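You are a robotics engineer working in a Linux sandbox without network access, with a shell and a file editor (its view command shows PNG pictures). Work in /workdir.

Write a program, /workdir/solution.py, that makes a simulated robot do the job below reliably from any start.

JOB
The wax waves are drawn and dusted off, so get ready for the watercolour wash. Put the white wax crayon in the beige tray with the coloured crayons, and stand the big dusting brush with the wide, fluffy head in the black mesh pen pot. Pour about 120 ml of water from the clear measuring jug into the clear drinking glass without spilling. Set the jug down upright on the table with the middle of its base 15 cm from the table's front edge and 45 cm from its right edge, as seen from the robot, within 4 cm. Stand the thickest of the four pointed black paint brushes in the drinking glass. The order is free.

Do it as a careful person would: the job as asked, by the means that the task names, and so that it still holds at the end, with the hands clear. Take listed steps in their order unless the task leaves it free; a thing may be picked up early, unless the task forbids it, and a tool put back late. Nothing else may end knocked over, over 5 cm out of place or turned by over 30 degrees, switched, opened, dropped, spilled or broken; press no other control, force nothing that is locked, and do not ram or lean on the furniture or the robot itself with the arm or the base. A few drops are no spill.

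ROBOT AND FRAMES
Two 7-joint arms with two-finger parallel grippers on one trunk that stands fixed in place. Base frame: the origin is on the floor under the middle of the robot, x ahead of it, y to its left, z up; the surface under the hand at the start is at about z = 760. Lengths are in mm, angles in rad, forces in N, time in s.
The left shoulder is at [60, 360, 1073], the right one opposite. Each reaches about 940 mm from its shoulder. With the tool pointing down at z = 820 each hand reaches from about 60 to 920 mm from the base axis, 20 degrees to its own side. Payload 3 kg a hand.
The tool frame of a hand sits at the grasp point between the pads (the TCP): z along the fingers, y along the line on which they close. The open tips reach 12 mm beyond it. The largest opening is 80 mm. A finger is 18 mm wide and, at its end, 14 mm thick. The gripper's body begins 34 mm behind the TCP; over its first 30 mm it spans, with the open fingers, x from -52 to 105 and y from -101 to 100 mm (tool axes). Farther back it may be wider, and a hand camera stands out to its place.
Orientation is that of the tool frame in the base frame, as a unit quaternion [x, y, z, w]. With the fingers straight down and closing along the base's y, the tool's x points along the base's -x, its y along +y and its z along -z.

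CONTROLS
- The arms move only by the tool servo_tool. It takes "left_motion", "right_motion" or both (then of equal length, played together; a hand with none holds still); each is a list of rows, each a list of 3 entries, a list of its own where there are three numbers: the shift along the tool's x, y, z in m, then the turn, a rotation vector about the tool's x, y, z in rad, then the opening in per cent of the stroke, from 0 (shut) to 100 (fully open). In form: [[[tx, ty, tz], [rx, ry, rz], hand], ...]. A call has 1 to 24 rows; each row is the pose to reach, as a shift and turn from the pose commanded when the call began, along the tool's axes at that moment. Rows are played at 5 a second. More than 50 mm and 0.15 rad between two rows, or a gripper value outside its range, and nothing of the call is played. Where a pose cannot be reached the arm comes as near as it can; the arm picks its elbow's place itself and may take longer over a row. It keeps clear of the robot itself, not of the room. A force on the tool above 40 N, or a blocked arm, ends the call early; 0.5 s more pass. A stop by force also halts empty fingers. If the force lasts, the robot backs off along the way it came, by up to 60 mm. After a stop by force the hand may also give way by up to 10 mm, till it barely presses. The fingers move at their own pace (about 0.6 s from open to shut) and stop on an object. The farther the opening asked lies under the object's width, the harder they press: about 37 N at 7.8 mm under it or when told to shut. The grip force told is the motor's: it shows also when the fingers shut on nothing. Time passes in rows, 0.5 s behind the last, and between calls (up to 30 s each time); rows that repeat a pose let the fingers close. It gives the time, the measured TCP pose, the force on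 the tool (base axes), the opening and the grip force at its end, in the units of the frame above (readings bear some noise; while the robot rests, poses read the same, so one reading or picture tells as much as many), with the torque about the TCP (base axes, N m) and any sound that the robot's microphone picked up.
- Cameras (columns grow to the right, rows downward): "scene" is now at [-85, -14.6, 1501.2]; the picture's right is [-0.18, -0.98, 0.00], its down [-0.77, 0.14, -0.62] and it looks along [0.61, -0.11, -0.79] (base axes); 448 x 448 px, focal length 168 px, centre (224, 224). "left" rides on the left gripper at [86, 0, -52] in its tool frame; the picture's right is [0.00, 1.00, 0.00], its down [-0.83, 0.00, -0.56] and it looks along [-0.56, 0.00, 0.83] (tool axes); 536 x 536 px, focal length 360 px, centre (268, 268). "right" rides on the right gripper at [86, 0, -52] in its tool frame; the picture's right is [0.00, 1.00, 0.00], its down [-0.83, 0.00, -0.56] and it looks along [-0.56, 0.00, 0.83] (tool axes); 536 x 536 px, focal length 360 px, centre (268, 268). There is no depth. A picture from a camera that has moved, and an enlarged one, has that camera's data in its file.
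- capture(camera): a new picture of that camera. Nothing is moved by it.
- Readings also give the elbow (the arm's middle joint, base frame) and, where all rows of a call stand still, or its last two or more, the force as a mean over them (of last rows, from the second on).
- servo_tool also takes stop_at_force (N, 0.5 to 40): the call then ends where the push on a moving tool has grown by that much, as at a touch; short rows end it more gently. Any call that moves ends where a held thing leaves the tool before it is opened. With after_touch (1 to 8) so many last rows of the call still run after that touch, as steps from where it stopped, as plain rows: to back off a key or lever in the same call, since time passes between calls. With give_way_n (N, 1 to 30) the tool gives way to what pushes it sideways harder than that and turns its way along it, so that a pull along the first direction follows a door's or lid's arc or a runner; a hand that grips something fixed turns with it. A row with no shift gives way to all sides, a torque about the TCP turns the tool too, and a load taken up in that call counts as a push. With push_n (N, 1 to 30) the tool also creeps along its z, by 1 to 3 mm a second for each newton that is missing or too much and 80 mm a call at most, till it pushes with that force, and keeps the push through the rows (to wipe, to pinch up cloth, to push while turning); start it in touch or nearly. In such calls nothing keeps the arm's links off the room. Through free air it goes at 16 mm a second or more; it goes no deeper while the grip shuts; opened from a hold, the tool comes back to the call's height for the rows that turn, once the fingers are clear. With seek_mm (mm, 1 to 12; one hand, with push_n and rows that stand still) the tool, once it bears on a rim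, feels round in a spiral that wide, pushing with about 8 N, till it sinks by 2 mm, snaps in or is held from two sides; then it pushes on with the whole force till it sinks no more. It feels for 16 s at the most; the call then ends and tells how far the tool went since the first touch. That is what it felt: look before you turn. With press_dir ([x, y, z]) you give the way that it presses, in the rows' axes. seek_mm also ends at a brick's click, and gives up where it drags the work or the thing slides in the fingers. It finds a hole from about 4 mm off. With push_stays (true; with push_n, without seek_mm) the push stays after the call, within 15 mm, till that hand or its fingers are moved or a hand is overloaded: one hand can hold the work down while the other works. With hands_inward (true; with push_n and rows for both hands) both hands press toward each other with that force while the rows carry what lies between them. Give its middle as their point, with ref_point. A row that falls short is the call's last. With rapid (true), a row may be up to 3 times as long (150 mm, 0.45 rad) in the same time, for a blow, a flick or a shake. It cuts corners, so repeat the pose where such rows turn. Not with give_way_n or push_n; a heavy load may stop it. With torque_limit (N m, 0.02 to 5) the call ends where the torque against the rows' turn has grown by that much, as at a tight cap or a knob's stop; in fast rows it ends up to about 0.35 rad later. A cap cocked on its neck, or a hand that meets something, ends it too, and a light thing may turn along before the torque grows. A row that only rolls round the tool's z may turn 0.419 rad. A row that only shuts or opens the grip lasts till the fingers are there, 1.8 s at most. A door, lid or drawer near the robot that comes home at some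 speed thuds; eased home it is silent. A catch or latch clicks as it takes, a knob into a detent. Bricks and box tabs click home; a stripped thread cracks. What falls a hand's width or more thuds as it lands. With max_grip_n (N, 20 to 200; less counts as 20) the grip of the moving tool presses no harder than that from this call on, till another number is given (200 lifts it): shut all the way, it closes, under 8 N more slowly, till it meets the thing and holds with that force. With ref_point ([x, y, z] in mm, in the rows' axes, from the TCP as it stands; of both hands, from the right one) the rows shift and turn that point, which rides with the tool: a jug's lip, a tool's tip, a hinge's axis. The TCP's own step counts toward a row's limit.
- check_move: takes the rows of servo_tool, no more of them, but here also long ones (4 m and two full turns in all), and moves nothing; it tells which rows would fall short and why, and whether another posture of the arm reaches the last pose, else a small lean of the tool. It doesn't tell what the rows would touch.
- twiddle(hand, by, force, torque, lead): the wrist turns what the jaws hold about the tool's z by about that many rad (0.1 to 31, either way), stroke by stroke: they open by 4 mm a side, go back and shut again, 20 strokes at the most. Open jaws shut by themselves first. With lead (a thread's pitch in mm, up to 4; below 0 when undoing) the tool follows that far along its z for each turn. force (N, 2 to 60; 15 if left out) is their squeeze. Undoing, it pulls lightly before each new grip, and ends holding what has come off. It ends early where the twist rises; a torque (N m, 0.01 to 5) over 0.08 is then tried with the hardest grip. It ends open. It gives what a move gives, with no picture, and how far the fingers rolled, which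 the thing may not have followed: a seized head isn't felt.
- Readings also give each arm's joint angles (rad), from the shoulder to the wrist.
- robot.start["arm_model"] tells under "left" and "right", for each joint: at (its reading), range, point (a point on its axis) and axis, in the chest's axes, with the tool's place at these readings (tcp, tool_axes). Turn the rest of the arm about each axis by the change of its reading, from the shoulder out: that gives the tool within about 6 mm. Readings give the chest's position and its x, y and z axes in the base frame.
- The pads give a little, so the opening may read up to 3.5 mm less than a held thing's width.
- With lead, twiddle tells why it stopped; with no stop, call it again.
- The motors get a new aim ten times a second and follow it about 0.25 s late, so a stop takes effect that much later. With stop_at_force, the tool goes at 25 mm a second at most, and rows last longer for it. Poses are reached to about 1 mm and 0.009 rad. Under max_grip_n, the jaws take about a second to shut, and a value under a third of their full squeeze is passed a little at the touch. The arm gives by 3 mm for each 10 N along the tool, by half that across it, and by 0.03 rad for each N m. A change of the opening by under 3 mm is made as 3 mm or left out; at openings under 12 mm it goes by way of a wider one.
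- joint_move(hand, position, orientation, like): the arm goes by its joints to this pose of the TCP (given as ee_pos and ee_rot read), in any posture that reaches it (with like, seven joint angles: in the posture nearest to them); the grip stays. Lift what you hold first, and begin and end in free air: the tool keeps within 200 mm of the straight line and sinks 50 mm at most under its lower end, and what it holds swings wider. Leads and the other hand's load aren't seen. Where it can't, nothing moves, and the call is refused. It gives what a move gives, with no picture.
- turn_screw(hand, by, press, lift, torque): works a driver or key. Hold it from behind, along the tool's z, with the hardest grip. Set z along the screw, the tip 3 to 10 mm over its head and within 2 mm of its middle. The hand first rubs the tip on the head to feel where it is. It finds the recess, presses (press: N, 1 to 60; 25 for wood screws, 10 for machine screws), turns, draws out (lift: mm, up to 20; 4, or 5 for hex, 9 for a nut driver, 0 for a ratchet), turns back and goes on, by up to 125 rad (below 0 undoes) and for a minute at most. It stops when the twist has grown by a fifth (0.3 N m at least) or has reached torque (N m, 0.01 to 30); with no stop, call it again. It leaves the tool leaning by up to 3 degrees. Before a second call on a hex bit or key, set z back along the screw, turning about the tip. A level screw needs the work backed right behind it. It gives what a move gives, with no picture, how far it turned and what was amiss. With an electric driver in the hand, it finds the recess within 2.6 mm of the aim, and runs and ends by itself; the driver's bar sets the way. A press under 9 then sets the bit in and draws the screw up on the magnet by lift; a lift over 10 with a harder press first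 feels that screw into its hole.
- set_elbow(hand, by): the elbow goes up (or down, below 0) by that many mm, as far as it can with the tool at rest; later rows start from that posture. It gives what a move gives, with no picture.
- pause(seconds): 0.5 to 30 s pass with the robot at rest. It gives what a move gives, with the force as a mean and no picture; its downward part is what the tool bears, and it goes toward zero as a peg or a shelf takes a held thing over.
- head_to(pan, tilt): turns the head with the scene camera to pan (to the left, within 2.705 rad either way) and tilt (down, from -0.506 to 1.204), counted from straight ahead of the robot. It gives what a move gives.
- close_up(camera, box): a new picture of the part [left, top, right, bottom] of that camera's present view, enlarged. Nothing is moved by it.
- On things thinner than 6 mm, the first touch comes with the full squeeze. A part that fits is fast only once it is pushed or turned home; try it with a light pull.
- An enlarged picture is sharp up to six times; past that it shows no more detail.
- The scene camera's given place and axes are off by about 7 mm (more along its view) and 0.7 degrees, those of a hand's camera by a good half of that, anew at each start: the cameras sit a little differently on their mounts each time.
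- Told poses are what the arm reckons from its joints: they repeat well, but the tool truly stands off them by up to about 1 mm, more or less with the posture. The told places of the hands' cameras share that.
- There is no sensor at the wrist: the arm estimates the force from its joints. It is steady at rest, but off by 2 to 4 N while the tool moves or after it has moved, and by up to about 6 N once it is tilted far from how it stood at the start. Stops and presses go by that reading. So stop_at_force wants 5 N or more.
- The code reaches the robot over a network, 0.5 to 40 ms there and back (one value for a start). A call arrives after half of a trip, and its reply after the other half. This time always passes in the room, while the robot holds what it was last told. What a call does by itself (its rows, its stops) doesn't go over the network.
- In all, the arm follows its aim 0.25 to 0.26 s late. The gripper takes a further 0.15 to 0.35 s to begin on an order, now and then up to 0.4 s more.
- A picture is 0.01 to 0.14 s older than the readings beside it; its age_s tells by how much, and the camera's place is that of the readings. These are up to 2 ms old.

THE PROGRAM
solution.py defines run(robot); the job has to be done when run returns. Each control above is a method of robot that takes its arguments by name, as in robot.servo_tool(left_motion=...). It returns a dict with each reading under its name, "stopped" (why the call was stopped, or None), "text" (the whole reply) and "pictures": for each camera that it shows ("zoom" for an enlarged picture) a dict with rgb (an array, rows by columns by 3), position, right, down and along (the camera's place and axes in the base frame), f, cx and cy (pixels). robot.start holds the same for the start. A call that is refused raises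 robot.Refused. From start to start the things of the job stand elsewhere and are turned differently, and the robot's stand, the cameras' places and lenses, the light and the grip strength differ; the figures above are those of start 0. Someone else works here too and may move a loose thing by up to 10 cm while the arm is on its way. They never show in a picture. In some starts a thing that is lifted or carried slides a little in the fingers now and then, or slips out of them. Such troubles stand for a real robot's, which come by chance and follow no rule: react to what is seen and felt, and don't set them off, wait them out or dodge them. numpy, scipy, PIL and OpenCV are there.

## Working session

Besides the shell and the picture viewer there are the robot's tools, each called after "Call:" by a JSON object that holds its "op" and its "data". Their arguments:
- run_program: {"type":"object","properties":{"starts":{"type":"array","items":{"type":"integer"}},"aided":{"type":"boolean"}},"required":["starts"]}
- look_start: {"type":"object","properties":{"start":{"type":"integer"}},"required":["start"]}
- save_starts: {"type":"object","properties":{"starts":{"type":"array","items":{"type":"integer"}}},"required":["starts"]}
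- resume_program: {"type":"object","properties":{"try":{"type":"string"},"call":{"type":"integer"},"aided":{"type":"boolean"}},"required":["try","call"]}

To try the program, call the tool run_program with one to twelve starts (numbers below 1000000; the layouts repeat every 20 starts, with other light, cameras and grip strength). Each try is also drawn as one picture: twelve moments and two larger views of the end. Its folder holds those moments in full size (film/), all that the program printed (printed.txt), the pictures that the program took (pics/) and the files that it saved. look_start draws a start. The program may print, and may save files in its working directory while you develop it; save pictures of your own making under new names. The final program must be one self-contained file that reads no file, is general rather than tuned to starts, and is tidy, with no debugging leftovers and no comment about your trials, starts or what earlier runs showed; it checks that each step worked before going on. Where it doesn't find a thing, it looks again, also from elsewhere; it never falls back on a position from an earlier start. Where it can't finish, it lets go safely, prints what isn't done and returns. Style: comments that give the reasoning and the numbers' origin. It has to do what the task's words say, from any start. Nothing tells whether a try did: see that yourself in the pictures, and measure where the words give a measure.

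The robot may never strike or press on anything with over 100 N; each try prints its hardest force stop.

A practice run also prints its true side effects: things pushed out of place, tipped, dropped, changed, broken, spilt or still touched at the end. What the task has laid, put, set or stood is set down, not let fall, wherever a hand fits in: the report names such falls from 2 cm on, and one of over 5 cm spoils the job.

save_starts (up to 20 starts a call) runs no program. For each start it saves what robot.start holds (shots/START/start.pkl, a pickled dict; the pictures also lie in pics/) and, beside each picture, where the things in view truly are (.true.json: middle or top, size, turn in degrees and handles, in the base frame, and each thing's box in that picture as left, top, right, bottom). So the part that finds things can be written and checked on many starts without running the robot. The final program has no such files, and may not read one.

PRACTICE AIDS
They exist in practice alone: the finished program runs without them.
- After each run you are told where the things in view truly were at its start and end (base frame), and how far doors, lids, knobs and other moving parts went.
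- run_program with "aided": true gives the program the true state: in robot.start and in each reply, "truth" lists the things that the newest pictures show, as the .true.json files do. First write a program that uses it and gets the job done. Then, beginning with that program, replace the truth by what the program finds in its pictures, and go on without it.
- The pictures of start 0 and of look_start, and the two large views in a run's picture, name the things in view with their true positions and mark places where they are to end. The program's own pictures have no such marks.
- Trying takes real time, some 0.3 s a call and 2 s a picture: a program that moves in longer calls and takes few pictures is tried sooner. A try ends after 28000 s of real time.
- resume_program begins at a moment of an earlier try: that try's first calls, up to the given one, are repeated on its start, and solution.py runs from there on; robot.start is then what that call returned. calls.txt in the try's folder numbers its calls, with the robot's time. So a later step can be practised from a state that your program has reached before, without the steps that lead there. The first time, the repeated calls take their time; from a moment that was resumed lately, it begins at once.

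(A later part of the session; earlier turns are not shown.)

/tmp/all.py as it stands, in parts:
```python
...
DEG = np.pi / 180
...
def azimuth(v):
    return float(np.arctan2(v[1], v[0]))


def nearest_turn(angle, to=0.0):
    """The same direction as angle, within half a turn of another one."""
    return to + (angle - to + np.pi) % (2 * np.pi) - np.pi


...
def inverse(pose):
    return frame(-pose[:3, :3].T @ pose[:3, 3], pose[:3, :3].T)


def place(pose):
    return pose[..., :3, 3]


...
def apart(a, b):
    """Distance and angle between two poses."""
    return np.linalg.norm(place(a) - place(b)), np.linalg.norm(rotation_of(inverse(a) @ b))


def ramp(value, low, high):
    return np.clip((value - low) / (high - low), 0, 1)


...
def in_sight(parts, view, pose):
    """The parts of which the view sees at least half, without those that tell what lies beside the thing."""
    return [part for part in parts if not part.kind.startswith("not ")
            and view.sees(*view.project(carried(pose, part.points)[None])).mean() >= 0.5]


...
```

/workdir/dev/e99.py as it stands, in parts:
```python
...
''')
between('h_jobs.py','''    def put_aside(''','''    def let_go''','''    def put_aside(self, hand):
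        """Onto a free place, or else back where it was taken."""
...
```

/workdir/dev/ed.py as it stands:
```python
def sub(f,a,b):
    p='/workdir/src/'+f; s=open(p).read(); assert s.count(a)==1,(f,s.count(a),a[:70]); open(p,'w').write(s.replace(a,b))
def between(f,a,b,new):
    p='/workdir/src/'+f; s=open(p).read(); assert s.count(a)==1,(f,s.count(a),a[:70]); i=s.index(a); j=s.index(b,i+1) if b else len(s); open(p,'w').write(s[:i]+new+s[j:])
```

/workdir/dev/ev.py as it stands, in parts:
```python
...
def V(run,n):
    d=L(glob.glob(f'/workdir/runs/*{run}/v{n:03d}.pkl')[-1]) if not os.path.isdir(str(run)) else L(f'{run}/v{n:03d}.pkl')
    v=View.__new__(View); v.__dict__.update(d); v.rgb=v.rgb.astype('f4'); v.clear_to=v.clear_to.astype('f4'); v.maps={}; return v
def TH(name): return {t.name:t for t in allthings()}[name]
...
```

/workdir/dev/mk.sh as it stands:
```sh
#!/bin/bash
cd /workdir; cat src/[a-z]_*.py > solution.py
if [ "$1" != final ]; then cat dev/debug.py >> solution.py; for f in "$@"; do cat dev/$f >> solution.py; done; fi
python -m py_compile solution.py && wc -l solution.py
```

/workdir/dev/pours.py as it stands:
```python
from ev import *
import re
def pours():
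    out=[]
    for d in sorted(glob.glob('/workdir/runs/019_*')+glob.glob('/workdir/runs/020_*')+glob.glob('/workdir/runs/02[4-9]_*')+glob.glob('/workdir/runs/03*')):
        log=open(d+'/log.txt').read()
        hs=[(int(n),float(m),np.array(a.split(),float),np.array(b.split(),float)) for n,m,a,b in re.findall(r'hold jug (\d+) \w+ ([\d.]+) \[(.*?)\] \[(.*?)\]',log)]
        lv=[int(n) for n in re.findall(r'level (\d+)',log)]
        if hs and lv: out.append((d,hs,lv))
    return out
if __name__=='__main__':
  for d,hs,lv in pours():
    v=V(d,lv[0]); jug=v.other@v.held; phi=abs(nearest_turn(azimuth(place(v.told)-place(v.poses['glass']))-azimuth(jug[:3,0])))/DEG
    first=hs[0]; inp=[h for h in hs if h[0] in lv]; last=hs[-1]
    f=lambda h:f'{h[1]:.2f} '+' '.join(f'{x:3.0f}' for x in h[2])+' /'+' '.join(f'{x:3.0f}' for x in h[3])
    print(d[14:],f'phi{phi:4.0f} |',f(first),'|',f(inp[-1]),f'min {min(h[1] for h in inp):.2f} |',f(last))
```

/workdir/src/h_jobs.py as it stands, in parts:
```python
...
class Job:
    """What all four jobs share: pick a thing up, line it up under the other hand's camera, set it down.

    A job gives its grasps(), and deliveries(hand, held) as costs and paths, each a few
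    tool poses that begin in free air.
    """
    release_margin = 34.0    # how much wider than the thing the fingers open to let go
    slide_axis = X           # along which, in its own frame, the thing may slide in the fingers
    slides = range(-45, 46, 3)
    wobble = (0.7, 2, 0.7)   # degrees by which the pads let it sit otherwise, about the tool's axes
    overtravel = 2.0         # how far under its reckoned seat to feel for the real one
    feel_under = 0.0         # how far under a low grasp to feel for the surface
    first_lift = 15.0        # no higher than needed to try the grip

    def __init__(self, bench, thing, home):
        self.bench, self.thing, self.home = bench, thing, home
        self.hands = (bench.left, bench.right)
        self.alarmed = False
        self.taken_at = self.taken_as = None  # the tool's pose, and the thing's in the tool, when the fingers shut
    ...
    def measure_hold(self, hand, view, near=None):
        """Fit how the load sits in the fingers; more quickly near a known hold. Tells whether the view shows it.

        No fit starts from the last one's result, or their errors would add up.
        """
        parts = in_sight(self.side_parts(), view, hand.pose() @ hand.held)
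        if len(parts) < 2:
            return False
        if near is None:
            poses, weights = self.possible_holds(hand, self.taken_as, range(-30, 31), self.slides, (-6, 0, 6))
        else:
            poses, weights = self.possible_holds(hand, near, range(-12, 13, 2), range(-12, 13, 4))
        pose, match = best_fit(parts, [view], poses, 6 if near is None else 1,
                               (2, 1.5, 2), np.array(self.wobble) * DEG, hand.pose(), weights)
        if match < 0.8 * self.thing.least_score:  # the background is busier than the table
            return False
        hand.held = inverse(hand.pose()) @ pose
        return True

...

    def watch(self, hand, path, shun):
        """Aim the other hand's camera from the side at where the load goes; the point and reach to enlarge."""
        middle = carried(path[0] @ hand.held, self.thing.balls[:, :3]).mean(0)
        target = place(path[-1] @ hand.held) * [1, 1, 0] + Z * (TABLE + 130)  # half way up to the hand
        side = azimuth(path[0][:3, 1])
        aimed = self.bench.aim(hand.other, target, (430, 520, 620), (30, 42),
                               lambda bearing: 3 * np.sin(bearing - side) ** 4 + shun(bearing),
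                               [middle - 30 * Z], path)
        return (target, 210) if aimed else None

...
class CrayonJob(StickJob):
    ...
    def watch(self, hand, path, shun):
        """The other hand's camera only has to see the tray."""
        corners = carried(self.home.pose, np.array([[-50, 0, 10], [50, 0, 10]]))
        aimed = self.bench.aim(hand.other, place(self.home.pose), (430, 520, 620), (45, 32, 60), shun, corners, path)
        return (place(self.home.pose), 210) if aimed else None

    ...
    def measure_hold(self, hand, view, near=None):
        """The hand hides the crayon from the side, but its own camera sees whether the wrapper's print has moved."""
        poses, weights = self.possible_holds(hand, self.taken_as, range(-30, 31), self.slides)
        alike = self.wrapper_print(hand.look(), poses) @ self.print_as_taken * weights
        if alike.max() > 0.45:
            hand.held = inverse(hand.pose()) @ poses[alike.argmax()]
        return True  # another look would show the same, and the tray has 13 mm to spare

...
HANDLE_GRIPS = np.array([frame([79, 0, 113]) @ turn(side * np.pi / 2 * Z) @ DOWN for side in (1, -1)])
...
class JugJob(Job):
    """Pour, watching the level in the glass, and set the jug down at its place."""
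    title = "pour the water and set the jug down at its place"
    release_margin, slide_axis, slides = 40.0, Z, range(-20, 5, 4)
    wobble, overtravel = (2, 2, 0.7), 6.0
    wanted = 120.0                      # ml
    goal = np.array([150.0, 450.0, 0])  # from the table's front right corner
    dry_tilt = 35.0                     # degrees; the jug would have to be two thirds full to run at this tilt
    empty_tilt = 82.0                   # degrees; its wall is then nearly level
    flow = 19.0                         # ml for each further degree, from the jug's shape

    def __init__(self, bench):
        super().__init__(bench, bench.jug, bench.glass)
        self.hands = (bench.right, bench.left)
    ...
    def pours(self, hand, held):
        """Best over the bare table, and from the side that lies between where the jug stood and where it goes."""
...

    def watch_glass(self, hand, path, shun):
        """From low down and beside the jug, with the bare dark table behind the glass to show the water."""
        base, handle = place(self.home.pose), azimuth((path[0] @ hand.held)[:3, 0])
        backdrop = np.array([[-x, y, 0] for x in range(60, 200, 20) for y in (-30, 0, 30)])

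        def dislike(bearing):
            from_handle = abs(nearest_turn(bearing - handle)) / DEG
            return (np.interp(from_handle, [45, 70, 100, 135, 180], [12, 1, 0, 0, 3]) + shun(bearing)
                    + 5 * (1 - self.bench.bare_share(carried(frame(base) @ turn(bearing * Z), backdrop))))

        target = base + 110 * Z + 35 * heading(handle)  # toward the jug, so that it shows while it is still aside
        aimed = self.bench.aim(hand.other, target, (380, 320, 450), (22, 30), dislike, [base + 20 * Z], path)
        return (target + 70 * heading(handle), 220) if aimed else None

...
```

View /tmp/m.png

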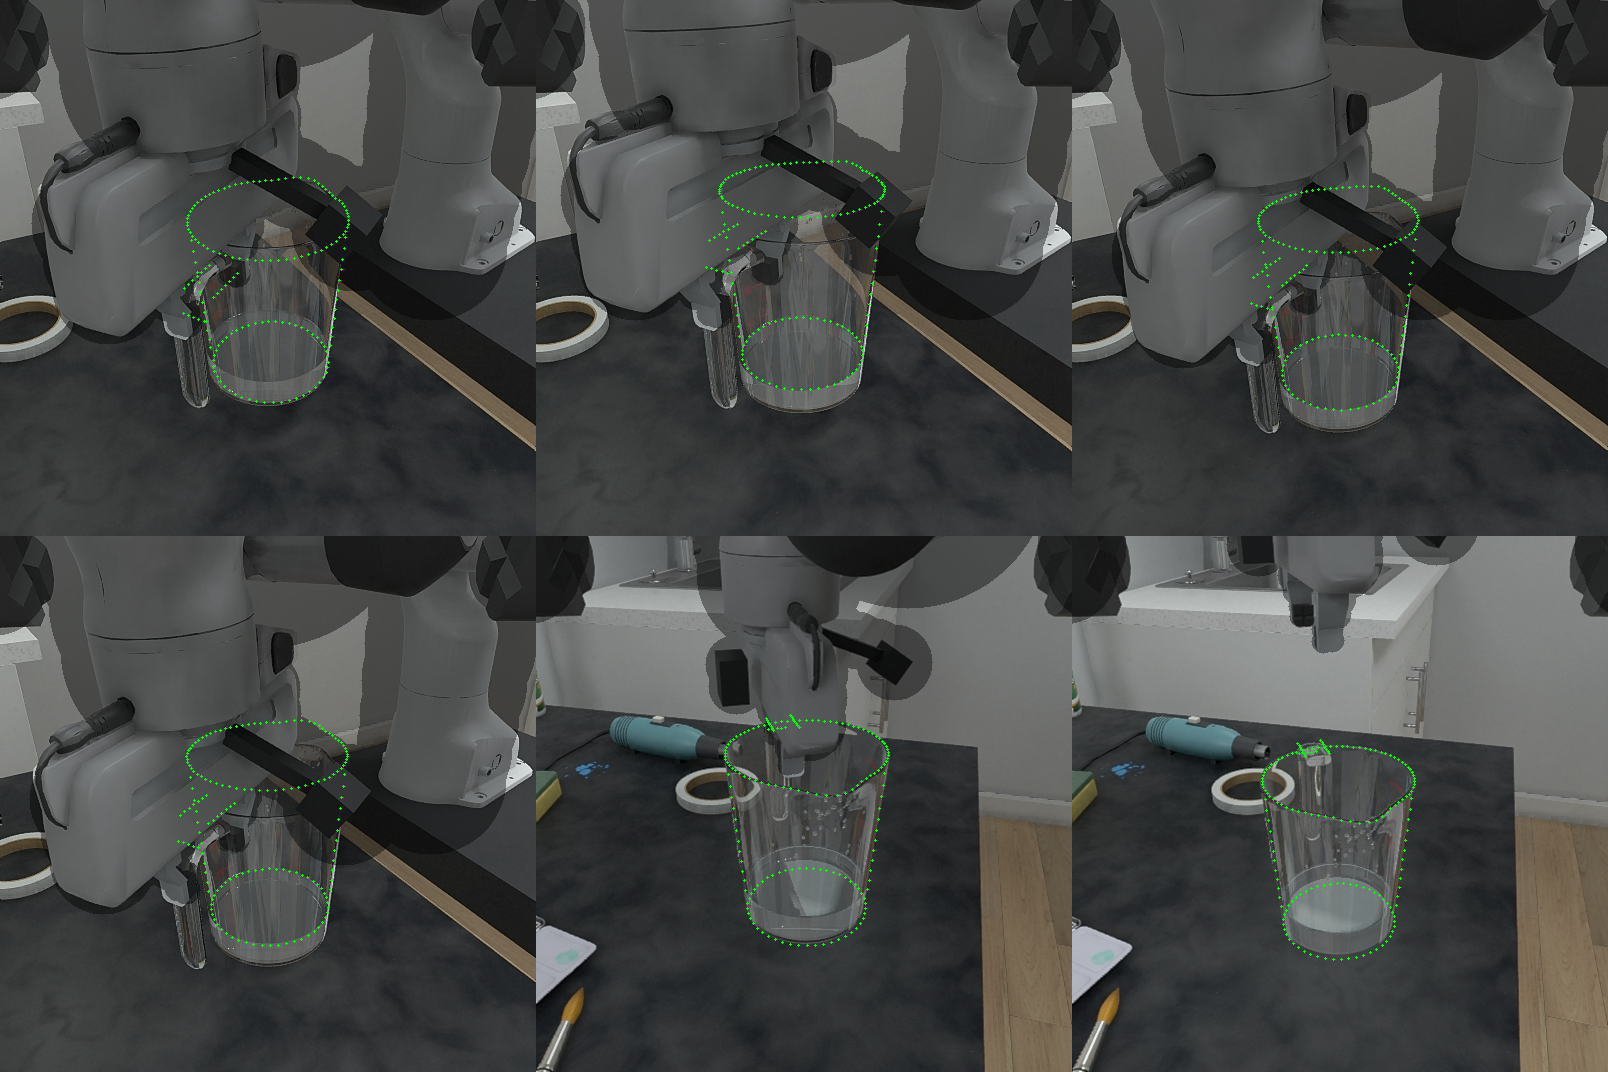

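```bash
cd /workdir/dev; python - <<'EOF'
from ed import *
sub('h_jobs.py','''    slides = range(-45, 46, 3)
''','''    slides = range(-45, 46, 3)
    depths = (-6, 0, 6)      # by which it may roll along the fingers
''')
sub('h_jobs.py','self.slides, (-6, 0, 6))','self.slides, self.depths)')
sub('h_jobs.py','''    release_margin, slide_axis, slides = 40.0, Z, range(-20, 5, 4)
    wobble, overtravel = (2, 2, 0.7), 6.0
''','''    slide_axis, slides, depths = Z, range(-26, 3, 2), (0,)  # upward, the gripper's body stops its rim
    release_margin, wobble, overtravel = 40.0, (2, 2, 0.7), 6.0
''')
sub('h_jobs.py','''    def watch_glass(self, hand, path, shun):
''','''    def watch(self, hand, path, shun):
        """Not from the handle's side: the hand would hide the rim, and the water might pass for the base."""
        handle = azimuth((path[0] @ hand.held)[:3, 0])
        return super().watch(hand, path, lambda bearing: shun(bearing) + 6 * ramp(np.cos(bearing - handle), 0.2, 0.7))

    def watch_glass(self, hand, path, shun):
''')
EOF
awk 'length>120' ../src/*.py; cat > t49.py <<'EOF'
from pours import *
from types import SimpleNamespace as NS
j=TH('jug'); job=JugJob(NS(jug=j,glass=TH('glass'),left=0,right=0))
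for d,hs,lv in pours():
    if d[14:17]<'029': continue
    out=''
    for h in [h for h in hs if h[0]>lv[-1]]:
        v=V(d,h[0]); held=V(d,lv[-1]).held
        job.taken_as=min(inverse(HANDLE_GRIPS),key=lambda g:apart(g,held)[1])
        hand=NS(pose=lambda:v.other,held=held)
        rim=any(p is j.parts[0] for p in in_sight(j.parts,v,v.other@held))
        phi=abs(nearest_turn(azimuth(place(v.told)-place(v.other@held))-azimuth((v.other@held)[:3,0])))/DEG
        ok=job.measure_hold(hand,v)
        out+=f' | {h[0]} phi{phi:.0f} rim {rim} {ok} z {place(hand.held@inverse(job.taken_as))[2]:.1f} (was {h[3][2]:.1f}, pour {place(held@inverse(job.taken_as))[2]:.1f})'
    print(d[14:],out)
EOF
python t49.py
```

```text
Traceback (most recent call last):
  File "/workdir/dev/t49.py", line 9, in <module>
    job.taken_as=min(inverse(HANDLE_GRIPS),key=lambda g:apart(g,held)[1])
                     ~~~~~~~^^^^^^^^^^^^^^
  File "/tmp/all.py", line 68, in inverse
    return frame(-pose[:3, :3].T @ pose[:3, 3], pose[:3, :3].T)
  File "/tmp/all.py", line 53, in frame
    pose[:3, 3] = at
    ~~~~^^^^^^^
ValueError: could not broadcast input array from shape (4,3,4) into shape (3,)
```

```bash
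cd /workdir/dev; sed -i 's/min(inverse(HANDLE_GRIPS)/min(map(inverse,HANDLE_GRIPS)/' t49.py; python t49.py
```

```text
029_start1  | 40 phi165 rim True True z 0.7 (was 0.7, pour 2.5)
029_start12  | 42 phi165 rim True True z 1.8 (was 1.8, pour 4.1)
029_start13  | 41 phi165 rim True True z 2.5 (was 2.8, pour 0.4)
029_start17  | 46 phi165 rim True True z 4.8 (was 3.8, pour 3.7)
029_start19  | 44 phi165 rim True True z -2.2 (was -1.7, pour 3.9)
029_start3  | 42 phi166 rim True True z 2.0 (was 2.9, pour 1.3)
029_start7  | 45 phi165 rim True True z 1.6 (was 1.6, pour 0.6)
030_start224  | 53 phi150 rim True True z 3.8 (was 3.8, pour 3.9)
030_start225  | 46 phi165 rim True True z 2.7 (was 2.2, pour 6.6)
030_start226  | 67 phi165 rim True True z 2.6 (was 2.6, pour 4.7)
030_start228  | 60 phi165 rim True True z -0.1 (was -0.1, pour 0.7)
030_start229  | 45 phi135 rim True True z 4.1 (was 4.4, pour 0.7)
030_start230  | 44 phi180 rim True True z -1.5 (was -2.7, pour 2.3)
030_start231  | 45 phi165 rim True True z 0.8 (was 0.8, pour 5.3)
030_start234  | 44 phi165 rim True True z -0.6 (was -0.6, pour 5.5)
031_start227  | 47 phi30 rim False True z 15.2 (was 15.1, pour 9.6) | 48 phi32 rim False True z -5.1 (was -11.8, pour 9.6) | 49 phi31 rim False True z 10.2 (was -11.2, pour 9.6) | 50 phi32 rim False True z 14.7 (was -12.1, pour 9.6) | 51 phi32 rim False True z 8.0 (was -12.1, pour 9.6) | 52 phi108 rim True True z 6.5 (was 8.3, pour 9.6) | 53 phi108 rim True True z 6.6 (was 6.6, pour 9.6)
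031_start232  | 46 phi165 rim True True z 2.5 (was 3.1, pour 4.4)
031_start233  | 44 phi165 rim True True z -0.2 (was -0.5, pour 3.0)
031_start235  | 44 phi150 rim True True z -1.2 (was -1.2, pour 0.5)
031_start236  | 42 phi165 rim True True z -1.2 (was -1.2, pour 2.4)
031_start237  | 43 phi165 rim True True z -1.0 (was -1.3, pour 1.7)
031_start238  | 45 phi166 rim True True z -0.6 (was -1.2, pour 3.7)
031_start239  | 42 phi165 rim True True z 4.7 (was 5.0, pour 2.4)
031_start244  | 45 phi150 rim True True z -0.8 (was -1.0, pour 1.5)
031_start248  | 42 phi165 rim True True z -0.4 (was -0.2, pour 3.0)
```

```bash
cd /workdir
dev/mk.sh
```

```text
2029 solution.py
```

Call:
{"op": "run_program", "data": {"starts": [240,241,242,243,245,246,247,249,250,251,254,255]}}

```text
start 240: the program ran to its end; ended at 446 s after 233 calls; force stops 0; side effects: none; picture: runs/032_start240/film.png
truly, at the start (base frame, mm): white wax crayon middle [786.0, 155.0, 768.0], turned 93.0 degrees; crayon tray top [469.0, 221.0, 762.0], turned 151.0 degrees; soft dusting brush middle [346.0, 239.0, 770.0], turned -92.0 degrees; pen pot top [590.0, 390.0, 764.0], turned -90.0 degrees; measuring jug middle [465.0, -300.0, 832.0], turned -87.0 degrees; brush glass middle [434.0, 66.0, 806.0], turned -30.0 degrees; front of the craft table top [455.0, 100.0, 760.0], turned -90.0 degrees; thick paint brush middle [632.0, 86.0, 766.0], turned 81.0 degrees; mixing flap middle [668.0, -71.0, 771.0], turned to 180.0 degrees (shut 0.0, open 180.0); brown paint pan middle [705.0, -127.0, 766.0], turned -101.0 degrees; dark indigo paint pan middle [708.0, -111.0, 766.0], turned -101.0 degrees; pink paint pan middle [711.0, -95.0, 766.0], turned -101.0 degrees; orange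 pan of yellow paint middle [715.0, -73.0, 766.0], turned -101.0 degrees; dark green paint pan middle [740.0, -132.0, 766.0], turned -101.0 degrees; pen pot middle [590.0, 390.0, 809.0], turned -90.0 degrees; dark violet paint pan middle [719.0, -54.0, 766.0], turned -101.0 degrees
truly, at the end (base frame, mm): white wax crayon middle [444.0, 235.0, 766.0], turned 99.0 degrees; crayon tray top [469.0, 221.0, 762.0], turned 151.0 degrees; soft dusting brush middle [570.0, 391.0, 849.0], turned 179.0 degrees; pen pot top [590.0, 390.0, 764.0], turned -90.0 degrees; measuring jug middle [479.0, -209.0, 832.0], turned -58.0 degrees; brush glass middle [434.0, 66.0, 806.0], turned -30.0 degrees; thick paint brush middle [398.0, 69.0, 861.0], turned -5.0 degrees; pen pot middle [590.0, 390.0, 809.0], turned -90.0 degrees
truly, parts that move: mixing flap turns from 0 (shut) to 180 (open) degrees: 180 at the start, 180 to 180 on the way, 180 at the end; heat tool switch slides from 0 (shut) to 12 (open) mm: 0 at the start, 0 to 0 on the way, 0 at the end; pan clip slides from 0 (shut) to 1 (open) mm: -0.1 at the start, -0.1 to -0.1 on the way, -0.1 at the end
The glass holds about 126 ml.
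The jug stands 151 mm from the front edge and 452 mm from the right one.
Trouble: the thick paint brush has been moved.
The jug stands 153 mm from the front edge and 451 mm from the right one.
All done.

start 241: the program ran to its end; ended at 433 s after 217 calls; force stops 0; side effects: none; picture: runs/032_start241/film.png
truly, at the start (base frame, mm): white wax crayon middle [736.0, 105.0, 768.0], turned 93.0 degrees; crayon tray top [394.0, 397.0, 762.0], turned -124.0 degrees; soft dusting brush middle [313.0, -13.0, 770.0], turned 112.0 degrees; pen pot top [540.0, 340.0, 764.0], turned -90.0 degrees; measuring jug middle [383.0, -194.0, 832.0], turned 5.0 degrees; brush glass middle [388.0, 224.0, 806.0], turned 85.0 degrees; front of the craft table top [405.0, 50.0, 760.0], turned -90.0 degrees; thick paint brush middle [535.0, 38.0, 766.0], turned -74.0 degrees; brush glass top [388.0, 224.0, 772.0], turned 85.0 degrees; mixing flap middle [618.0, -121.0, 771.0], turned to 180.0 degrees (shut 0.0, open 180.0); dark indigo paint pan middle [658.0, -161.0, 766.0], turned -101.0 degrees; brown paint pan middle [655.0, -177.0, 766.0], turned -101.0 degrees; pink paint pan middle [661.0, -145.0, 766.0], turned -101.0 degrees; orange pan of yellow paint middle [665.0, -123.0, 766.0], turned -101.0 degrees; dark violet paint pan middle [669.0, -104.0, 766.0], turned -101.0 degrees; crimson paint pan middle [673.0, -83.0, 766.0], turned -101.0 degrees
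truly, at the end (base frame, mm): white wax crayon middle [377.0, 369.0, 766.0], turned -72.0 degrees; crayon tray top [394.0, 397.0, 762.0], turned -124.0 degrees; soft dusting brush middle [559.0, 349.0, 849.0], turned 28.0 degrees; pen pot top [540.0, 340.0, 764.0], turned -90.0 degrees; measuring jug middle [433.0, -259.0, 832.0], turned -27.0 degrees; brush glass middle [388.0, 224.0, 806.0], turned 85.0 degrees; front of the craft table top [405.0, 50.0, 760.0], turned -90.0 degrees; thick paint brush middle [351.0, 219.0, 862.0], turned 3.0 degrees; yellow wax crayon middle [430.0, 450.0, 766.0], turned -34.0 degrees; orange wax crayon middle [423.0, 440.0, 766.0], turned -33.0 degrees; red wax crayon middle [417.0, 431.0, 766.0], turned -34.0 degrees; blue wax crayon middle [411.0, 421.0, 766.0], turned -33.0 degrees; green wax crayon middle [404.0, 412.0, 766.0], turned -34.0 degrees; crayon tray middle [394.0, 397.0, 769.0], turned -124.0 degrees; pen pot middle [540.0, 340.0, 809.0], turned -90.0 degrees; roll of paper tape middle [595.0, -460.0, 766.0], turned -90.0 degrees
truly, parts that move: mixing flap turns from 0 (shut) to 180 (open) degrees: 180 at the start, 180 to 180 on the way, 180 at the end; heat tool switch slides from 0 (shut) to 12 (open) mm: 0 at the start, 0 to 0 on the way, 0 at the end
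The glass holds about 121 ml.
The jug stands 154 mm from the front edge and 448 mm from the right one.
The jug stands 148 mm from the front edge and 450 mm from the right one.
All done.

start 242: the program ran to its end; ended at 419 s after 214 calls; force stops 0; side effects: none; picture: runs/032_start242/film.png
truly, at the start (base frame, mm): white wax crayon middle [786.0, 105.0, 768.0], turned 93.0 degrees; crayon tray top [510.0, 157.0, 762.0], turned -79.0 degrees; soft dusting brush middle [381.0, 286.0, 770.0], turned 91.0 degrees; pen pot top [590.0, 340.0, 764.0], turned -90.0 degrees; measuring jug middle [502.0, -167.0, 832.0], turned -113.0 degrees; brush glass middle [354.0, 86.0, 806.0], turned -6.0 degrees; front of the craft table top [455.0, 50.0, 760.0], turned -90.0 degrees; thick paint brush middle [605.0, 130.0, 766.0], turned 86.0 degrees; mixing flap middle [668.0, -121.0, 771.0], turned to 180.0 degrees (shut 0.0, open 180.0); dark indigo paint pan middle [708.0, -161.0, 766.0], turned -101.0 degrees; pink paint pan middle [711.0, -145.0, 766.0], turned -101.0 degrees; brown paint pan middle [705.0, -177.0, 766.0], turned -101.0 degrees; orange pan of yellow paint middle [715.0, -123.0, 766.0], turned -101.0 degrees; dark violet paint pan middle [719.0, -104.0, 766.0], turned -101.0 degrees; red paint pan middle [743.0, -162.0, 766.0], turned -101.0 degrees; olive pan of lemon paint middle [747.0, -146.0, 766.0], turned -101.0 degrees
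truly, at the end (base frame, mm): white wax crayon middle [519.0, 130.0, 766.0], turned 49.0 degrees; crayon tray top [510.0, 157.0, 762.0], turned -79.0 degrees; soft dusting brush middle [572.0, 349.0, 850.0], turned 163.0 degrees; pen pot top [590.0, 340.0, 764.0], turned -90.0 degrees; measuring jug middle [484.0, -258.0, 832.0], turned -28.0 degrees; brush glass middle [354.0, 86.0, 806.0], turned -6.0 degrees; front of the craft table top [455.0, 50.0, 760.0], turned -90.0 degrees; thick paint brush middle [319.0, 75.0, 861.0], turned 19.0 degrees
truly, parts that move: mixing flap turns from 0 (shut) to 180 (open) degrees: 180 at the start, 180 to 180 on the way, 180 at the end; watercolour tin lid turns from 0 (shut) to 180 (open) degrees: 180 at the start, 180 to 180 on the way, 180 at the end
The glass holds about 124 ml.
The jug stands 153 mm from the front edge and 449 mm from the right one.
The jug stands 151 mm from the front edge and 452 mm from the right one.
All done.

start 243: the program ran to its end; ended at 596 s after 309 calls; force stops 0; side effects: none; picture: runs/032_start243/film.png
truly, at the start (base frame, mm): white wax crayon middle [736.0, 5.0, 768.0], turned 93.0 degrees; crayon tray top [344.0, 272.0, 762.0], turned -69.0 degrees; soft dusting brush middle [347.0, -41.0, 770.0], turned 68.0 degrees; pen pot top [528.0, 253.0, 764.0], turned -165.0 degrees; measuring jug middle [393.0, -295.0, 832.0], turned 72.0 degrees; brush glass middle [477.0, -46.0, 806.0], turned 32.0 degrees; front of the craft table top [405.0, -50.0, 760.0], turned -90.0 degrees; thick paint brush middle [562.0, -9.0, 766.0], turned -86.0 degrees; brush glass top [477.0, -46.0, 772.0], turned 32.0 degrees; pen pot middle [528.0, 253.0,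 809.0], turned -165.0 degrees; mixing flap middle [618.0, -221.0, 771.0], turned to 180.0 degrees (shut 0.0, open 180.0); pink paint pan middle [661.0, -245.0, 766.0], turned -101.0 degrees; orange pan of yellow paint middle [665.0, -223.0, 766.0], turned -101.0 degrees; dark indigo paint pan middle [658.0, -261.0, 766.0], turned -101.0 degrees; dark violet paint pan middle [669.0, -204.0, 766.0], turned -101.0 degrees; brown paint pan middle [655.0, -277.0, 766.0], turned -101.0 degrees
truly, at the end (base frame, mm): white wax crayon middle [353.0, 246.0, 766.0], turned -17.0 degrees; crayon tray top [344.0, 272.0, 762.0], turned -69.0 degrees; soft dusting brush middle [347.0, -41.0, 770.0], turned 68.0 degrees; pen pot top [528.0, 253.0, 764.0], turned -165.0 degrees; measuring jug middle [429.0, -362.0, 832.0], turned -58.0 degrees; brush glass middle [477.0, -46.0, 806.0], turned 32.0 degrees; front of the craft table top [405.0, -50.0, 760.0], turned -90.0 degrees; roll of paper tape middle [595.0, -560.0, 766.0], turned -90.0 degrees
truly, parts that move: mixing flap turns from 0 (shut) to 180 (open) degrees: 180 at the start, 180 to 180 on the way, 180 at the end; heat tool switch slides from 0 (shut) to 12 (open) mm: 0 at the start, 0 to 0 on the way, 0 at the end; watercolour tin lid turns from 0 (shut) to 180 (open) degrees: 180 at the start, 180 to 180 on the way, 180 at the end; pan clip slides from 0 (shut) to 1 (open) mm: -0.1 at the start, -0.1 to -0.1 on the way, -0.1 at the end
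The glass holds about 120 ml.
The jug stands 149 mm from the front edge and 450 mm from the right one.
The jug stands 151 mm from the front edge and 451 mm from the right one.
Not done: stand the dusting brush in the pen pot.

start 245: the program ran to its end; ended at 511 s after 267 calls; force stops 0; side effects: none; picture: runs/032_start245/film.png
truly, at the start (base frame, mm): white wax crayon middle [786.0, 5.0, 768.0], turned 93.0 degrees; crayon tray top [447.0, 237.0, 762.0], turned 66.0 degrees; soft dusting brush middle [362.0, 15.0, 770.0], turned 104.0 degrees; pen pot top [590.0, 240.0, 764.0], turned -90.0 degrees; measuring jug middle [413.0, -336.0, 832.0], turned -39.0 degrees; brush glass middle [481.0, -13.0, 806.0], turned 151.0 degrees; front of the craft table top [455.0, -50.0, 760.0], turned -90.0 degrees; thick paint brush middle [603.0, -34.0, 766.0], turned 75.0 degrees; brush glass top [481.0, -13.0, 772.0], turned 151.0 degrees; mixing flap middle [668.0, -221.0, 771.0], turned to 180.0 degrees (shut 0.0, open 180.0); dark indigo paint pan middle [708.0, -261.0, 766.0], turned -101.0 degrees; pink paint pan middle [711.0, -245.0, 766.0], turned -101.0 degrees; brown paint pan middle [705.0, -277.0, 766.0], turned -101.0 degrees; orange pan of yellow paint middle [715.0, -223.0, 766.0], turned -101.0 degrees; dark violet paint pan middle [719.0, -204.0, 766.0], turned -101.0 degrees; crimson paint pan middle [723.0, -183.0, 766.0], turned -101.0 degrees
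truly, at the end (base frame, mm): white wax crayon middle [460.0, 268.0, 766.0], turned -62.0 degrees; crayon tray top [447.0, 240.0, 762.0], turned 65.0 degrees; soft dusting brush middle [570.0, 245.0, 850.0], turned 166.0 degrees; pen pot top [590.0, 240.0, 764.0], turned -90.0 degrees; measuring jug middle [480.0, -361.0, 832.0], turned -47.0 degrees; brush glass middle [481.0, -13.0, 806.0], turned 151.0 degrees; front of the craft table top [455.0, -50.0, 760.0], turned -90.0 degrees; thick paint brush middle [444.0, -10.0, 861.0], turned -4.0 degrees
truly, parts that move: mixing flap turns from 0 (shut) to 180 (open) degrees: 180 at the start, 180 to 180 on the way, 180 at the end
Trouble: the white crayon slipped out of the fingers.
The glass holds about 120 ml.
The jug stands 149 mm from the front edge and 450 mm from the right one.
The jug stands 150 mm from the front edge and 451 mm from the right one.
All done.

start 246: the program did not end by itself; ended at 334 s after 177 calls; force stops 0; side effects: none; picture: runs/032_start246/film.png
truly, at the start (base frame, mm): white wax crayon middle [736.0, 55.0, 768.0], turned 93.0 degrees; crayon tray top [471.0, 125.0, 762.0], turned 80.0 degrees; soft dusting brush middle [310.0, 237.0, 770.0], turned 73.0 degrees; pen pot top [540.0, 290.0, 764.0], turned -90.0 degrees; measuring jug middle [477.0, -374.0, 832.0], turned 6.0 degrees; brush glass middle [491.0, -71.0, 806.0], turned -146.0 degrees; front of the craft table top [405.0, 0.0, 760.0], turned -90.0 degrees; thick paint brush middle [570.0, 99.0, 766.0], turned -90.0 degrees; pen pot middle [540.0, 290.0, 809.0], turned -90.0 degrees; fine paint brush middle [672.0, 224.0, 763.0], turned 4.0 degrees; thin paint brush middle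 [692.0, 215.0, 764.0], turned 7.0 degrees; medium paint brush middle [701.0, 234.0, 765.0], turned 0.0 degrees; narrow brush towel middle [711.0, 228.0, 760.0], its own corners [[596.0, 266.0, 760.0], [598.0, 186.0, 760.0], [827.0, 191.0, 762.0], [825.0, 270.0, 761.0]], 100% lying open; crayon tray middle [471.0, 125.0, 769.0], turned 80.0 degrees; practice card middle [660.0, 390.0, 760.0], turned -86.0 degrees; green wax crayon middle [468.0, 107.0, 766.0], turned 170.0 degrees
truly, at the end (base frame, mm): soft dusting brush middle [520.0, 291.0, 849.0], turned 180.0 degrees; pen pot top [540.0, 290.0, 764.0], turned -90.0 degrees; measuring jug middle [430.0, -313.0, 832.0], turned -58.0 degrees; brush glass middle [491.0, -71.0, 806.0], turned -146.0 degrees; brush glass top [491.0, -71.0, 772.0], turned -146.0 degrees; roll of paper tape middle [595.0, -510.0, 766.0], turned -90.0 degrees
truly, parts that move: mixing flap turns from 0 (shut) to 180 (open) degrees: 180 at the start, 180 to 180 on the way, 180 at the end; heat tool switch slides from 0 (shut) to 12 (open) mm: 0 at the start, 0 to 0 on the way, 0 at the end; watercolour tin lid turns from 0 (shut) to 180 (open) degrees: 180 at the start, 180 to 180 on the way, 180 at the end; pan clip slides from 0 (shut) to 1 (open) mm: -0.1 at the start, -0.1 to -0.1 on the way, -0.1 at the end
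The glass holds about 122 ml.
The jug stands 153 mm from the front edge and 449 mm from the right one.

start 247: the program ran to its end; ended at 423 s after 215 calls; force stops 0; side effects: none; picture: runs/032_start247/film.png
truly, at the start (base frame, mm): white wax crayon middle [736.0, 155.0, 768.0], turned 93.0 degrees; crayon tray top [468.0, 276.0, 762.0], turned -99.0 degrees; soft dusting brush middle [297.0, 120.0, 770.0], turned -84.0 degrees; pen pot top [529.0, 434.0, 764.0], turned 86.0 degrees; measuring jug middle [384.0, -183.0, 832.0], turned 170.0 degrees; brush glass middle [443.0, 85.0, 806.0], turned -166.0 degrees; front of the craft table top [405.0, 100.0, 760.0], turned -90.0 degrees; thick paint brush middle [569.0, 70.0, 766.0], turned -105.0 degrees; mixing flap middle [618.0, -71.0, 771.0], turned to 180.0 degrees (shut 0.0, open 180.0); brown paint pan middle [655.0, -127.0, 766.0], turned -101.0 degrees; dark indigo paint pan middle [658.0, -111.0, 766.0], turned -101.0 degrees; pink paint pan middle [661.0, -95.0, 766.0], turned -101.0 degrees; orange pan of yellow paint middle [665.0, -73.0, 766.0], turned -101.0 degrees; dark violet paint pan middle [669.0, -54.0, 766.0], turned -101.0 degrees; crimson paint pan middle [673.0, -33.0, 766.0], turned -101.0 degrees; watercolour tin middle [681.0, -83.0, 766.0], turned -101.0 degrees
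truly, at the end (base frame, mm): crayon tray top [468.0, 276.0, 762.0], turned -99.0 degrees; soft dusting brush middle [509.0, 436.0, 849.0], turned 175.0 degrees; pen pot top [529.0, 434.0, 764.0], turned 86.0 degrees; measuring jug middle [433.0, -195.0, 832.0], turned 28.0 degrees; brush glass middle [443.0, 85.0, 806.0], turned -166.0 degrees; front of the craft table top [405.0, 100.0, 760.0], turned -90.0 degrees; thick paint brush middle [407.0, 78.0, 862.0], turned 3.0 degrees; pen pot middle [529.0, 434.0, 809.0], turned 86.0 degrees
truly, parts that move: mixing flap turns from 0 (shut) to 180 (open) degrees: 180 at the start, 180 to 180 on the way, 180 at the end; heat tool switch slides from 0 (shut) to 12 (open) mm: 0 at the start, 0 to 0 on the way, 0 at the end; pan clip slides from 0 (shut) to 1 (open) mm: -0.1 at the start, -0.1 to -0.1 on the way, -0.1 at the end
The glass holds about 121 ml.
The jug stands 150 mm from the front edge and 450 mm from the right one.
The jug stands 151 mm from the front edge and 447 mm from the right one.
All done.

start 249: the program ran to its end; ended at 416 s after 213 calls; force stops 0; side effects: none; picture: runs/032_start249/film.png
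truly, at the start (base frame, mm): white wax crayon middle [736.0, 155.0, 768.0], turned 93.0 degrees; crayon tray top [415.0, 419.0, 762.0], turned 87.0 degrees; soft dusting brush middle [330.0, 180.0, 770.0], turned -90.0 degrees; pen pot top [531.0, 349.0, 764.0], turned 96.0 degrees; measuring jug middle [488.0, -207.0, 832.0], turned 44.0 degrees; brush glass middle [411.0, 65.0, 806.0], turned 18.0 degrees; front of the craft table top [405.0, 100.0, 760.0], turned -90.0 degrees; thick paint brush middle [552.0, 49.0, 766.0], turned 81.0 degrees; pen pot middle [531.0, 349.0, 809.0], turned 96.0 degrees; green wax crayon middle [414.0, 401.0, 766.0], turned 177.0 degrees; blue wax crayon middle [414.0, 389.0, 766.0], turned 178.0 degrees; red wax crayon middle [413.0, 378.0, 766.0], turned 177.0 degrees; crayon tray middle [415.0, 419.0, 769.0], turned 87.0 degrees; orange wax crayon middle [413.0, 366.0, 766.0], turned 178.0 degrees; yellow wax crayon middle [412.0, 355.0, 766.0], turned 177.0 degrees; practice card middle [660.0, 490.0, 760.0], turned -86.0 degrees
truly, at the end (base frame, mm): white wax crayon middle [417.0, 446.0, 766.0], turned 140.0 degrees; crayon tray top [415.0, 419.0, 762.0], turned 87.0 degrees; soft dusting brush middle [512.0, 358.0, 850.0], turned 164.0 degrees; pen pot top [531.0, 349.0, 764.0], turned 96.0 degrees; measuring jug middle [435.0, -205.0, 832.0], turned -27.0 degrees; brush glass middle [411.0, 65.0, 806.0], turned 18.0 degrees; front of the craft table top [405.0, 100.0, 760.0], turned -90.0 degrees; thick paint brush middle [375.0, 69.0, 862.0], turned -5.0 degrees; crayon tray middle [415.0, 419.0, 769.0], turned 87.0 degrees; green wax crayon middle [414.0, 401.0, 766.0], turned 177.0 degrees; blue wax crayon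 middle [414.0, 389.0, 766.0], turned 178.0 degrees; red wax crayon middle [413.0, 378.0, 766.0], turned 177.0 degrees; pen pot middle [531.0, 349.0, 809.0], turned 96.0 degrees; orange wax crayon middle [413.0, 366.0, 766.0], turned 178.0 degrees; yellow wax crayon middle [412.0, 355.0, 766.0], turned 177.0 degrees
truly, parts that move: mixing flap turns from 0 (shut) to 180 (open) degrees: 180 at the start, 180 to 180 on the way, 180 at the end; heat tool switch slides from 0 (shut) to 12 (open) mm: 0 at the start, 0 to 0 on the way, 0 at the end; pan clip slides from 0 (shut) to 1 (open) mm: -0.1 at the start, -0.1 to -0.1 on the way, -0.1 at the end
The glass holds about 124 ml.
The jug stands 151 mm from the front edge and 450 mm from the right one.
The jug stands 153 mm from the front edge and 448 mm from the right one.
All done.

start 250: the program ran to its end; ended at 441 s after 226 calls; force stops 0; side effects: none; picture: runs/032_start250/film.png
truly, at the start (base frame, mm): white wax crayon middle [786.0, 155.0, 768.0], turned 93.0 degrees; crayon tray top [460.0, 413.0, 762.0], turned 109.0 degrees; soft dusting brush middle [386.0, 35.0, 770.0], turned -94.0 degrees; pen pot top [590.0, 390.0, 764.0], turned -90.0 degrees; measuring jug middle [527.0, -133.0, 832.0], turned 87.0 degrees; brush glass middle [543.0, 170.0, 806.0], turned 17.0 degrees; front of the craft table top [455.0, 100.0, 760.0], turned -90.0 degrees; thick paint brush middle [620.0, 199.0, 766.0], turned -90.0 degrees; mixing flap middle [668.0, -71.0, 771.0], turned to 180.0 degrees (shut 0.0, open 180.0); brown paint pan middle [705.0, -127.0, 766.0], turned -101.0 degrees; dark indigo paint pan middle [708.0, -111.0, 766.0], turned -101.0 degrees; pink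 paint pan middle [711.0, -95.0, 766.0], turned -101.0 degrees; pen pot middle [590.0, 390.0, 809.0], turned -90.0 degrees; orange pan of yellow paint middle [715.0, -73.0, 766.0], turned -101.0 degrees; dark green paint pan middle [740.0, -132.0, 766.0], turned -101.0 degrees; red paint pan middle [743.0, -112.0, 766.0], turned -101.0 degrees
truly, at the end (base frame, mm): white wax crayon middle [454.0, 438.0, 766.0], turned 161.0 degrees; crayon tray top [460.0, 413.0, 762.0], turned 109.0 degrees; soft dusting brush middle [570.0, 395.0, 849.0], turned 165.0 degrees; pen pot top [590.0, 390.0, 764.0], turned -90.0 degrees; measuring jug middle [483.0, -206.0, 832.0], turned -28.0 degrees; brush glass middle [543.0, 170.0, 806.0], turned 17.0 degrees; front of the craft table top [455.0, 100.0, 760.0], turned -90.0 degrees; thick paint brush middle [547.0, 133.0, 862.0], turned 104.0 degrees; crayon tray middle [460.0, 413.0, 769.0], turned 109.0 degrees; pen pot middle [590.0, 390.0, 809.0], turned -90.0 degrees
truly, parts that move: mixing flap turns from 0 (shut) to 180 (open) degrees: 180 at the start, 180 to 180 on the way, 180 at the end; heat tool switch slides from 0 (shut) to 12 (open) mm: 0 at the start, 0 to 0 on the way, 0 at the end; watercolour tin lid turns from 0 (shut) to 180 (open) degrees: 180 at the start, 180 to 180 on the way, 180 at the end
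The glass holds about 126 ml.
The jug stands 152 mm from the front edge and 451 mm from the right one.
The jug stands 151 mm from the front edge and 450 mm from the right one.
All done.

start 251: the program ran to its end; ended at 440 s after 215 calls; force stops 0; side effects: none; picture: runs/032_start251/film.png
truly, at the start (base frame, mm): white wax crayon middle [836.0, 55.0, 768.0], turned 93.0 degrees; crayon tray top [439.0, 293.0, 762.0], turned -91.0 degrees; soft dusting brush middle [394.0, -22.0, 770.0], turned 87.0 degrees; pen pot top [642.0, 315.0, 764.0], turned 92.0 degrees; measuring jug middle [564.0, -221.0, 832.0], turned 94.0 degrees; brush glass middle [483.0, -29.0, 806.0], turned -173.0 degrees; front of the craft table top [505.0, 0.0, 760.0], turned -90.0 degrees; thick paint brush middle [670.0, 99.0, 766.0], turned -90.0 degrees; pen pot middle [642.0, 315.0, 809.0], turned 92.0 degrees; green wax crayon middle [439.0, 311.0, 766.0], turned -1.0 degrees; blue wax crayon middle [440.0, 322.0, 766.0], turned 0.0 degrees; crayon tray middle [439.0, 293.0, 769.0], turned -91.0 degrees; red wax crayon middle [440.0, 334.0, 766.0], turned -1.0 degrees; orange wax crayon middle [440.0, 345.0, 766.0], turned 0.0 degrees; yellow wax crayon middle [440.0, 357.0, 766.0], turned -1.0 degrees; practice card middle [760.0, 390.0, 760.0], turned -86.0 degrees
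truly, at the end (base frame, mm): white wax crayon middle [438.0, 262.0, 766.0], turned 36.0 degrees; crayon tray top [439.0, 293.0, 762.0], turned -91.0 degrees; soft dusting brush middle [622.0, 320.0, 849.0], turned 164.0 degrees; measuring jug middle [534.0, -309.0, 832.0], turned -28.0 degrees; brush glass middle [483.0, -29.0, 806.0], turned -173.0 degrees; thick paint brush middle [450.0, -14.0, 862.0], turned -22.0 degrees; yellow wax crayon middle [440.0, 357.0, 766.0], turned -1.0 degrees; orange wax crayon middle [440.0, 346.0, 766.0], turned 0.0 degrees; red wax crayon middle [440.0, 334.0, 766.0], turned -1.0 degrees
truly, parts that move: mixing flap turns from 0 (shut) to 180 (open) degrees: 180 at the start, 180 to 180 on the way, 180 at the end; watercolour tin lid turns from 0 (shut) to 180 (open) degrees: 180 at the start, 180 to 180 on the way, 180 at the end
The glass holds about 123 ml.
The jug stands 153 mm from the front edge and 449 mm from the right one.
The jug stands 150 mm from the front edge and 450 mm from the right one.
All done.

start 254: the program ran to its end; ended at 418 s after 213 calls; force stops 0; side effects: none; picture: runs/032_start254/film.png
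truly, at the start (base frame, mm): white wax crayon middle [836.0, 205.0, 768.0], turned 93.0 degrees; crayon tray top [565.0, 284.0, 762.0], turned 15.0 degrees; soft dusting brush middle [423.0, -16.0, 770.0], turned 91.0 degrees; pen pot top [640.0, 440.0, 764.0], turned -90.0 degrees; measuring jug middle [603.0, 3.0, 832.0], turned -168.0 degrees; brush glass middle [404.0, 158.0, 806.0], turned 14.0 degrees; front of the craft table top [505.0, 150.0, 760.0], turned -90.0 degrees; thick paint brush middle [670.0, 249.0, 766.0], turned -90.0 degrees; pen pot middle [640.0, 440.0, 809.0], turned -90.0 degrees; blue wax crayon middle [537.0, 276.0, 766.0], turned 107.0 degrees; green wax crayon middle [548.0, 279.0, 766.0], turned 105.0 degrees; red wax crayon middle [525.0, 273.0, 766.0], turned 105.0 degrees; orange wax crayon middle [514.0, 270.0, 766.0], turned 107.0 degrees; yellow wax crayon middle [503.0, 267.0, 766.0], turned 105.0 degrees; crayon tray middle [565.0, 284.0, 769.0], turned 15.0 degrees; fine paint brush middle [772.0, 374.0, 763.0], turned 4.0 degrees
truly, at the end (base frame, mm): white wax crayon middle [596.0, 295.0, 766.0], turned 68.0 degrees; crayon tray top [565.0, 284.0, 762.0], turned 15.0 degrees; soft dusting brush middle [658.0, 450.0, 849.0], turned 31.0 degrees; pen pot top [640.0, 440.0, 764.0], turned -90.0 degrees; measuring jug middle [521.0, -164.0, 832.0], turned -94.0 degrees; brush glass middle [404.0, 158.0, 806.0], turned 14.0 degrees; thick paint brush middle [368.0, 165.0, 862.0], turned -3.0 degrees; pen pot middle [640.0, 440.0, 809.0], turned -90.0 degrees
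truly, parts that move: mixing flap turns from 0 (shut) to 180 (open) degrees: 180 at the start, 180 to 180 on the way, 180 at the end; watercolour tin lid turns from 0 (shut) to 180 (open) degrees: 180 at the start, 180 to 180 on the way, 180 at the end
The glass holds about 123 ml.
The jug stands 153 mm from the front edge and 447 mm from the right one.
The jug stands 153 mm from the front edge and 452 mm from the right one.
All done.

start 255: the program ran to its end; ended at 436 s after 216 calls; force stops 0; side effects: none; picture: runs/032_start255/film.png
truly, at the start (base frame, mm): white wax crayon middle [686.0, 55.0, 768.0], turned 93.0 degrees; crayon tray top [439.0, 107.0, 762.0], turned -87.0 degrees; soft dusting brush middle [265.0, 192.0, 770.0], turned 69.0 degrees; pen pot top [490.0, 290.0, 764.0], turned -90.0 degrees; measuring jug middle [388.0, -318.0, 832.0], turned -46.0 degrees; brush glass middle [319.0, -43.0, 806.0], turned 1.0 degrees; front of the craft table top [355.0, 0.0, 760.0], turned -90.0 degrees; thick paint brush middle [520.0, 99.0, 766.0], turned -90.0 degrees; pen pot middle [490.0, 290.0, 809.0], turned -90.0 degrees; brown paint pan middle [605.0, -227.0, 766.0], turned -101.0 degrees; dark indigo paint pan middle [608.0, -211.0, 766.0], turned -101.0 degrees; mixing flap middle [568.0, -171.0, 771.0], turned to 180.0 degrees (shut 0.0, open 180.0); dark green paint pan middle [640.0, -232.0, 766.0], turned -101.0 degrees; pink paint pan middle [611.0, -195.0, 766.0], turned -101.0 degrees; red paint pan middle [643.0, -212.0, 766.0], turned -101.0 degrees; orange pan of yellow paint middle [615.0, -172.0, 766.0], turned -101.0 degrees
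truly, at the end (base frame, mm): white wax crayon middle [438.0, 78.0, 766.0], turned 144.0 degrees; crayon tray top [439.0, 107.0, 762.0], turned -87.0 degrees; soft dusting brush middle [486.0, 310.0, 849.0], turned 105.0 degrees; pen pot top [490.0, 290.0, 764.0], turned -90.0 degrees; measuring jug middle [385.0, -306.0, 832.0], turned -27.0 degrees; brush glass middle [319.0, -43.0, 806.0], turned 1.0 degrees; front of the craft table top [355.0, 0.0, 760.0], turned -90.0 degrees; thick paint brush middle [286.0, -59.0, 862.0], turned 20.0 degrees; roll of paper tape middle [545.0, -510.0, 766.0], turned -90.0 degrees; heat tool switch middle [669.0, -603.0, 815.0], slid to 0.0 (shut 0.0, open 12.0); flat greeting card middle [590.0, 530.0, 760.0], turned -93.0 degrees
truly, parts that move: mixing flap turns from 0 (shut) to 180 (open) degrees: 180 at the start, 180 to 180 on the way, 180 at the end; heat tool switch slides from 0 (shut) to 12 (open) mm: 0 at the start, 0 to 0 on the way, 0 at the end; watercolour tin lid turns from 0 (shut) to 180 (open) degrees: 180 at the start, 180 to 180 on the way, 180 at the end
The glass holds about 120 ml.
The jug stands 153 mm from the front edge and 448 mm from the right one.
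The jug stands 150 mm from the front edge and 452 mm from the right one.
All done.
```

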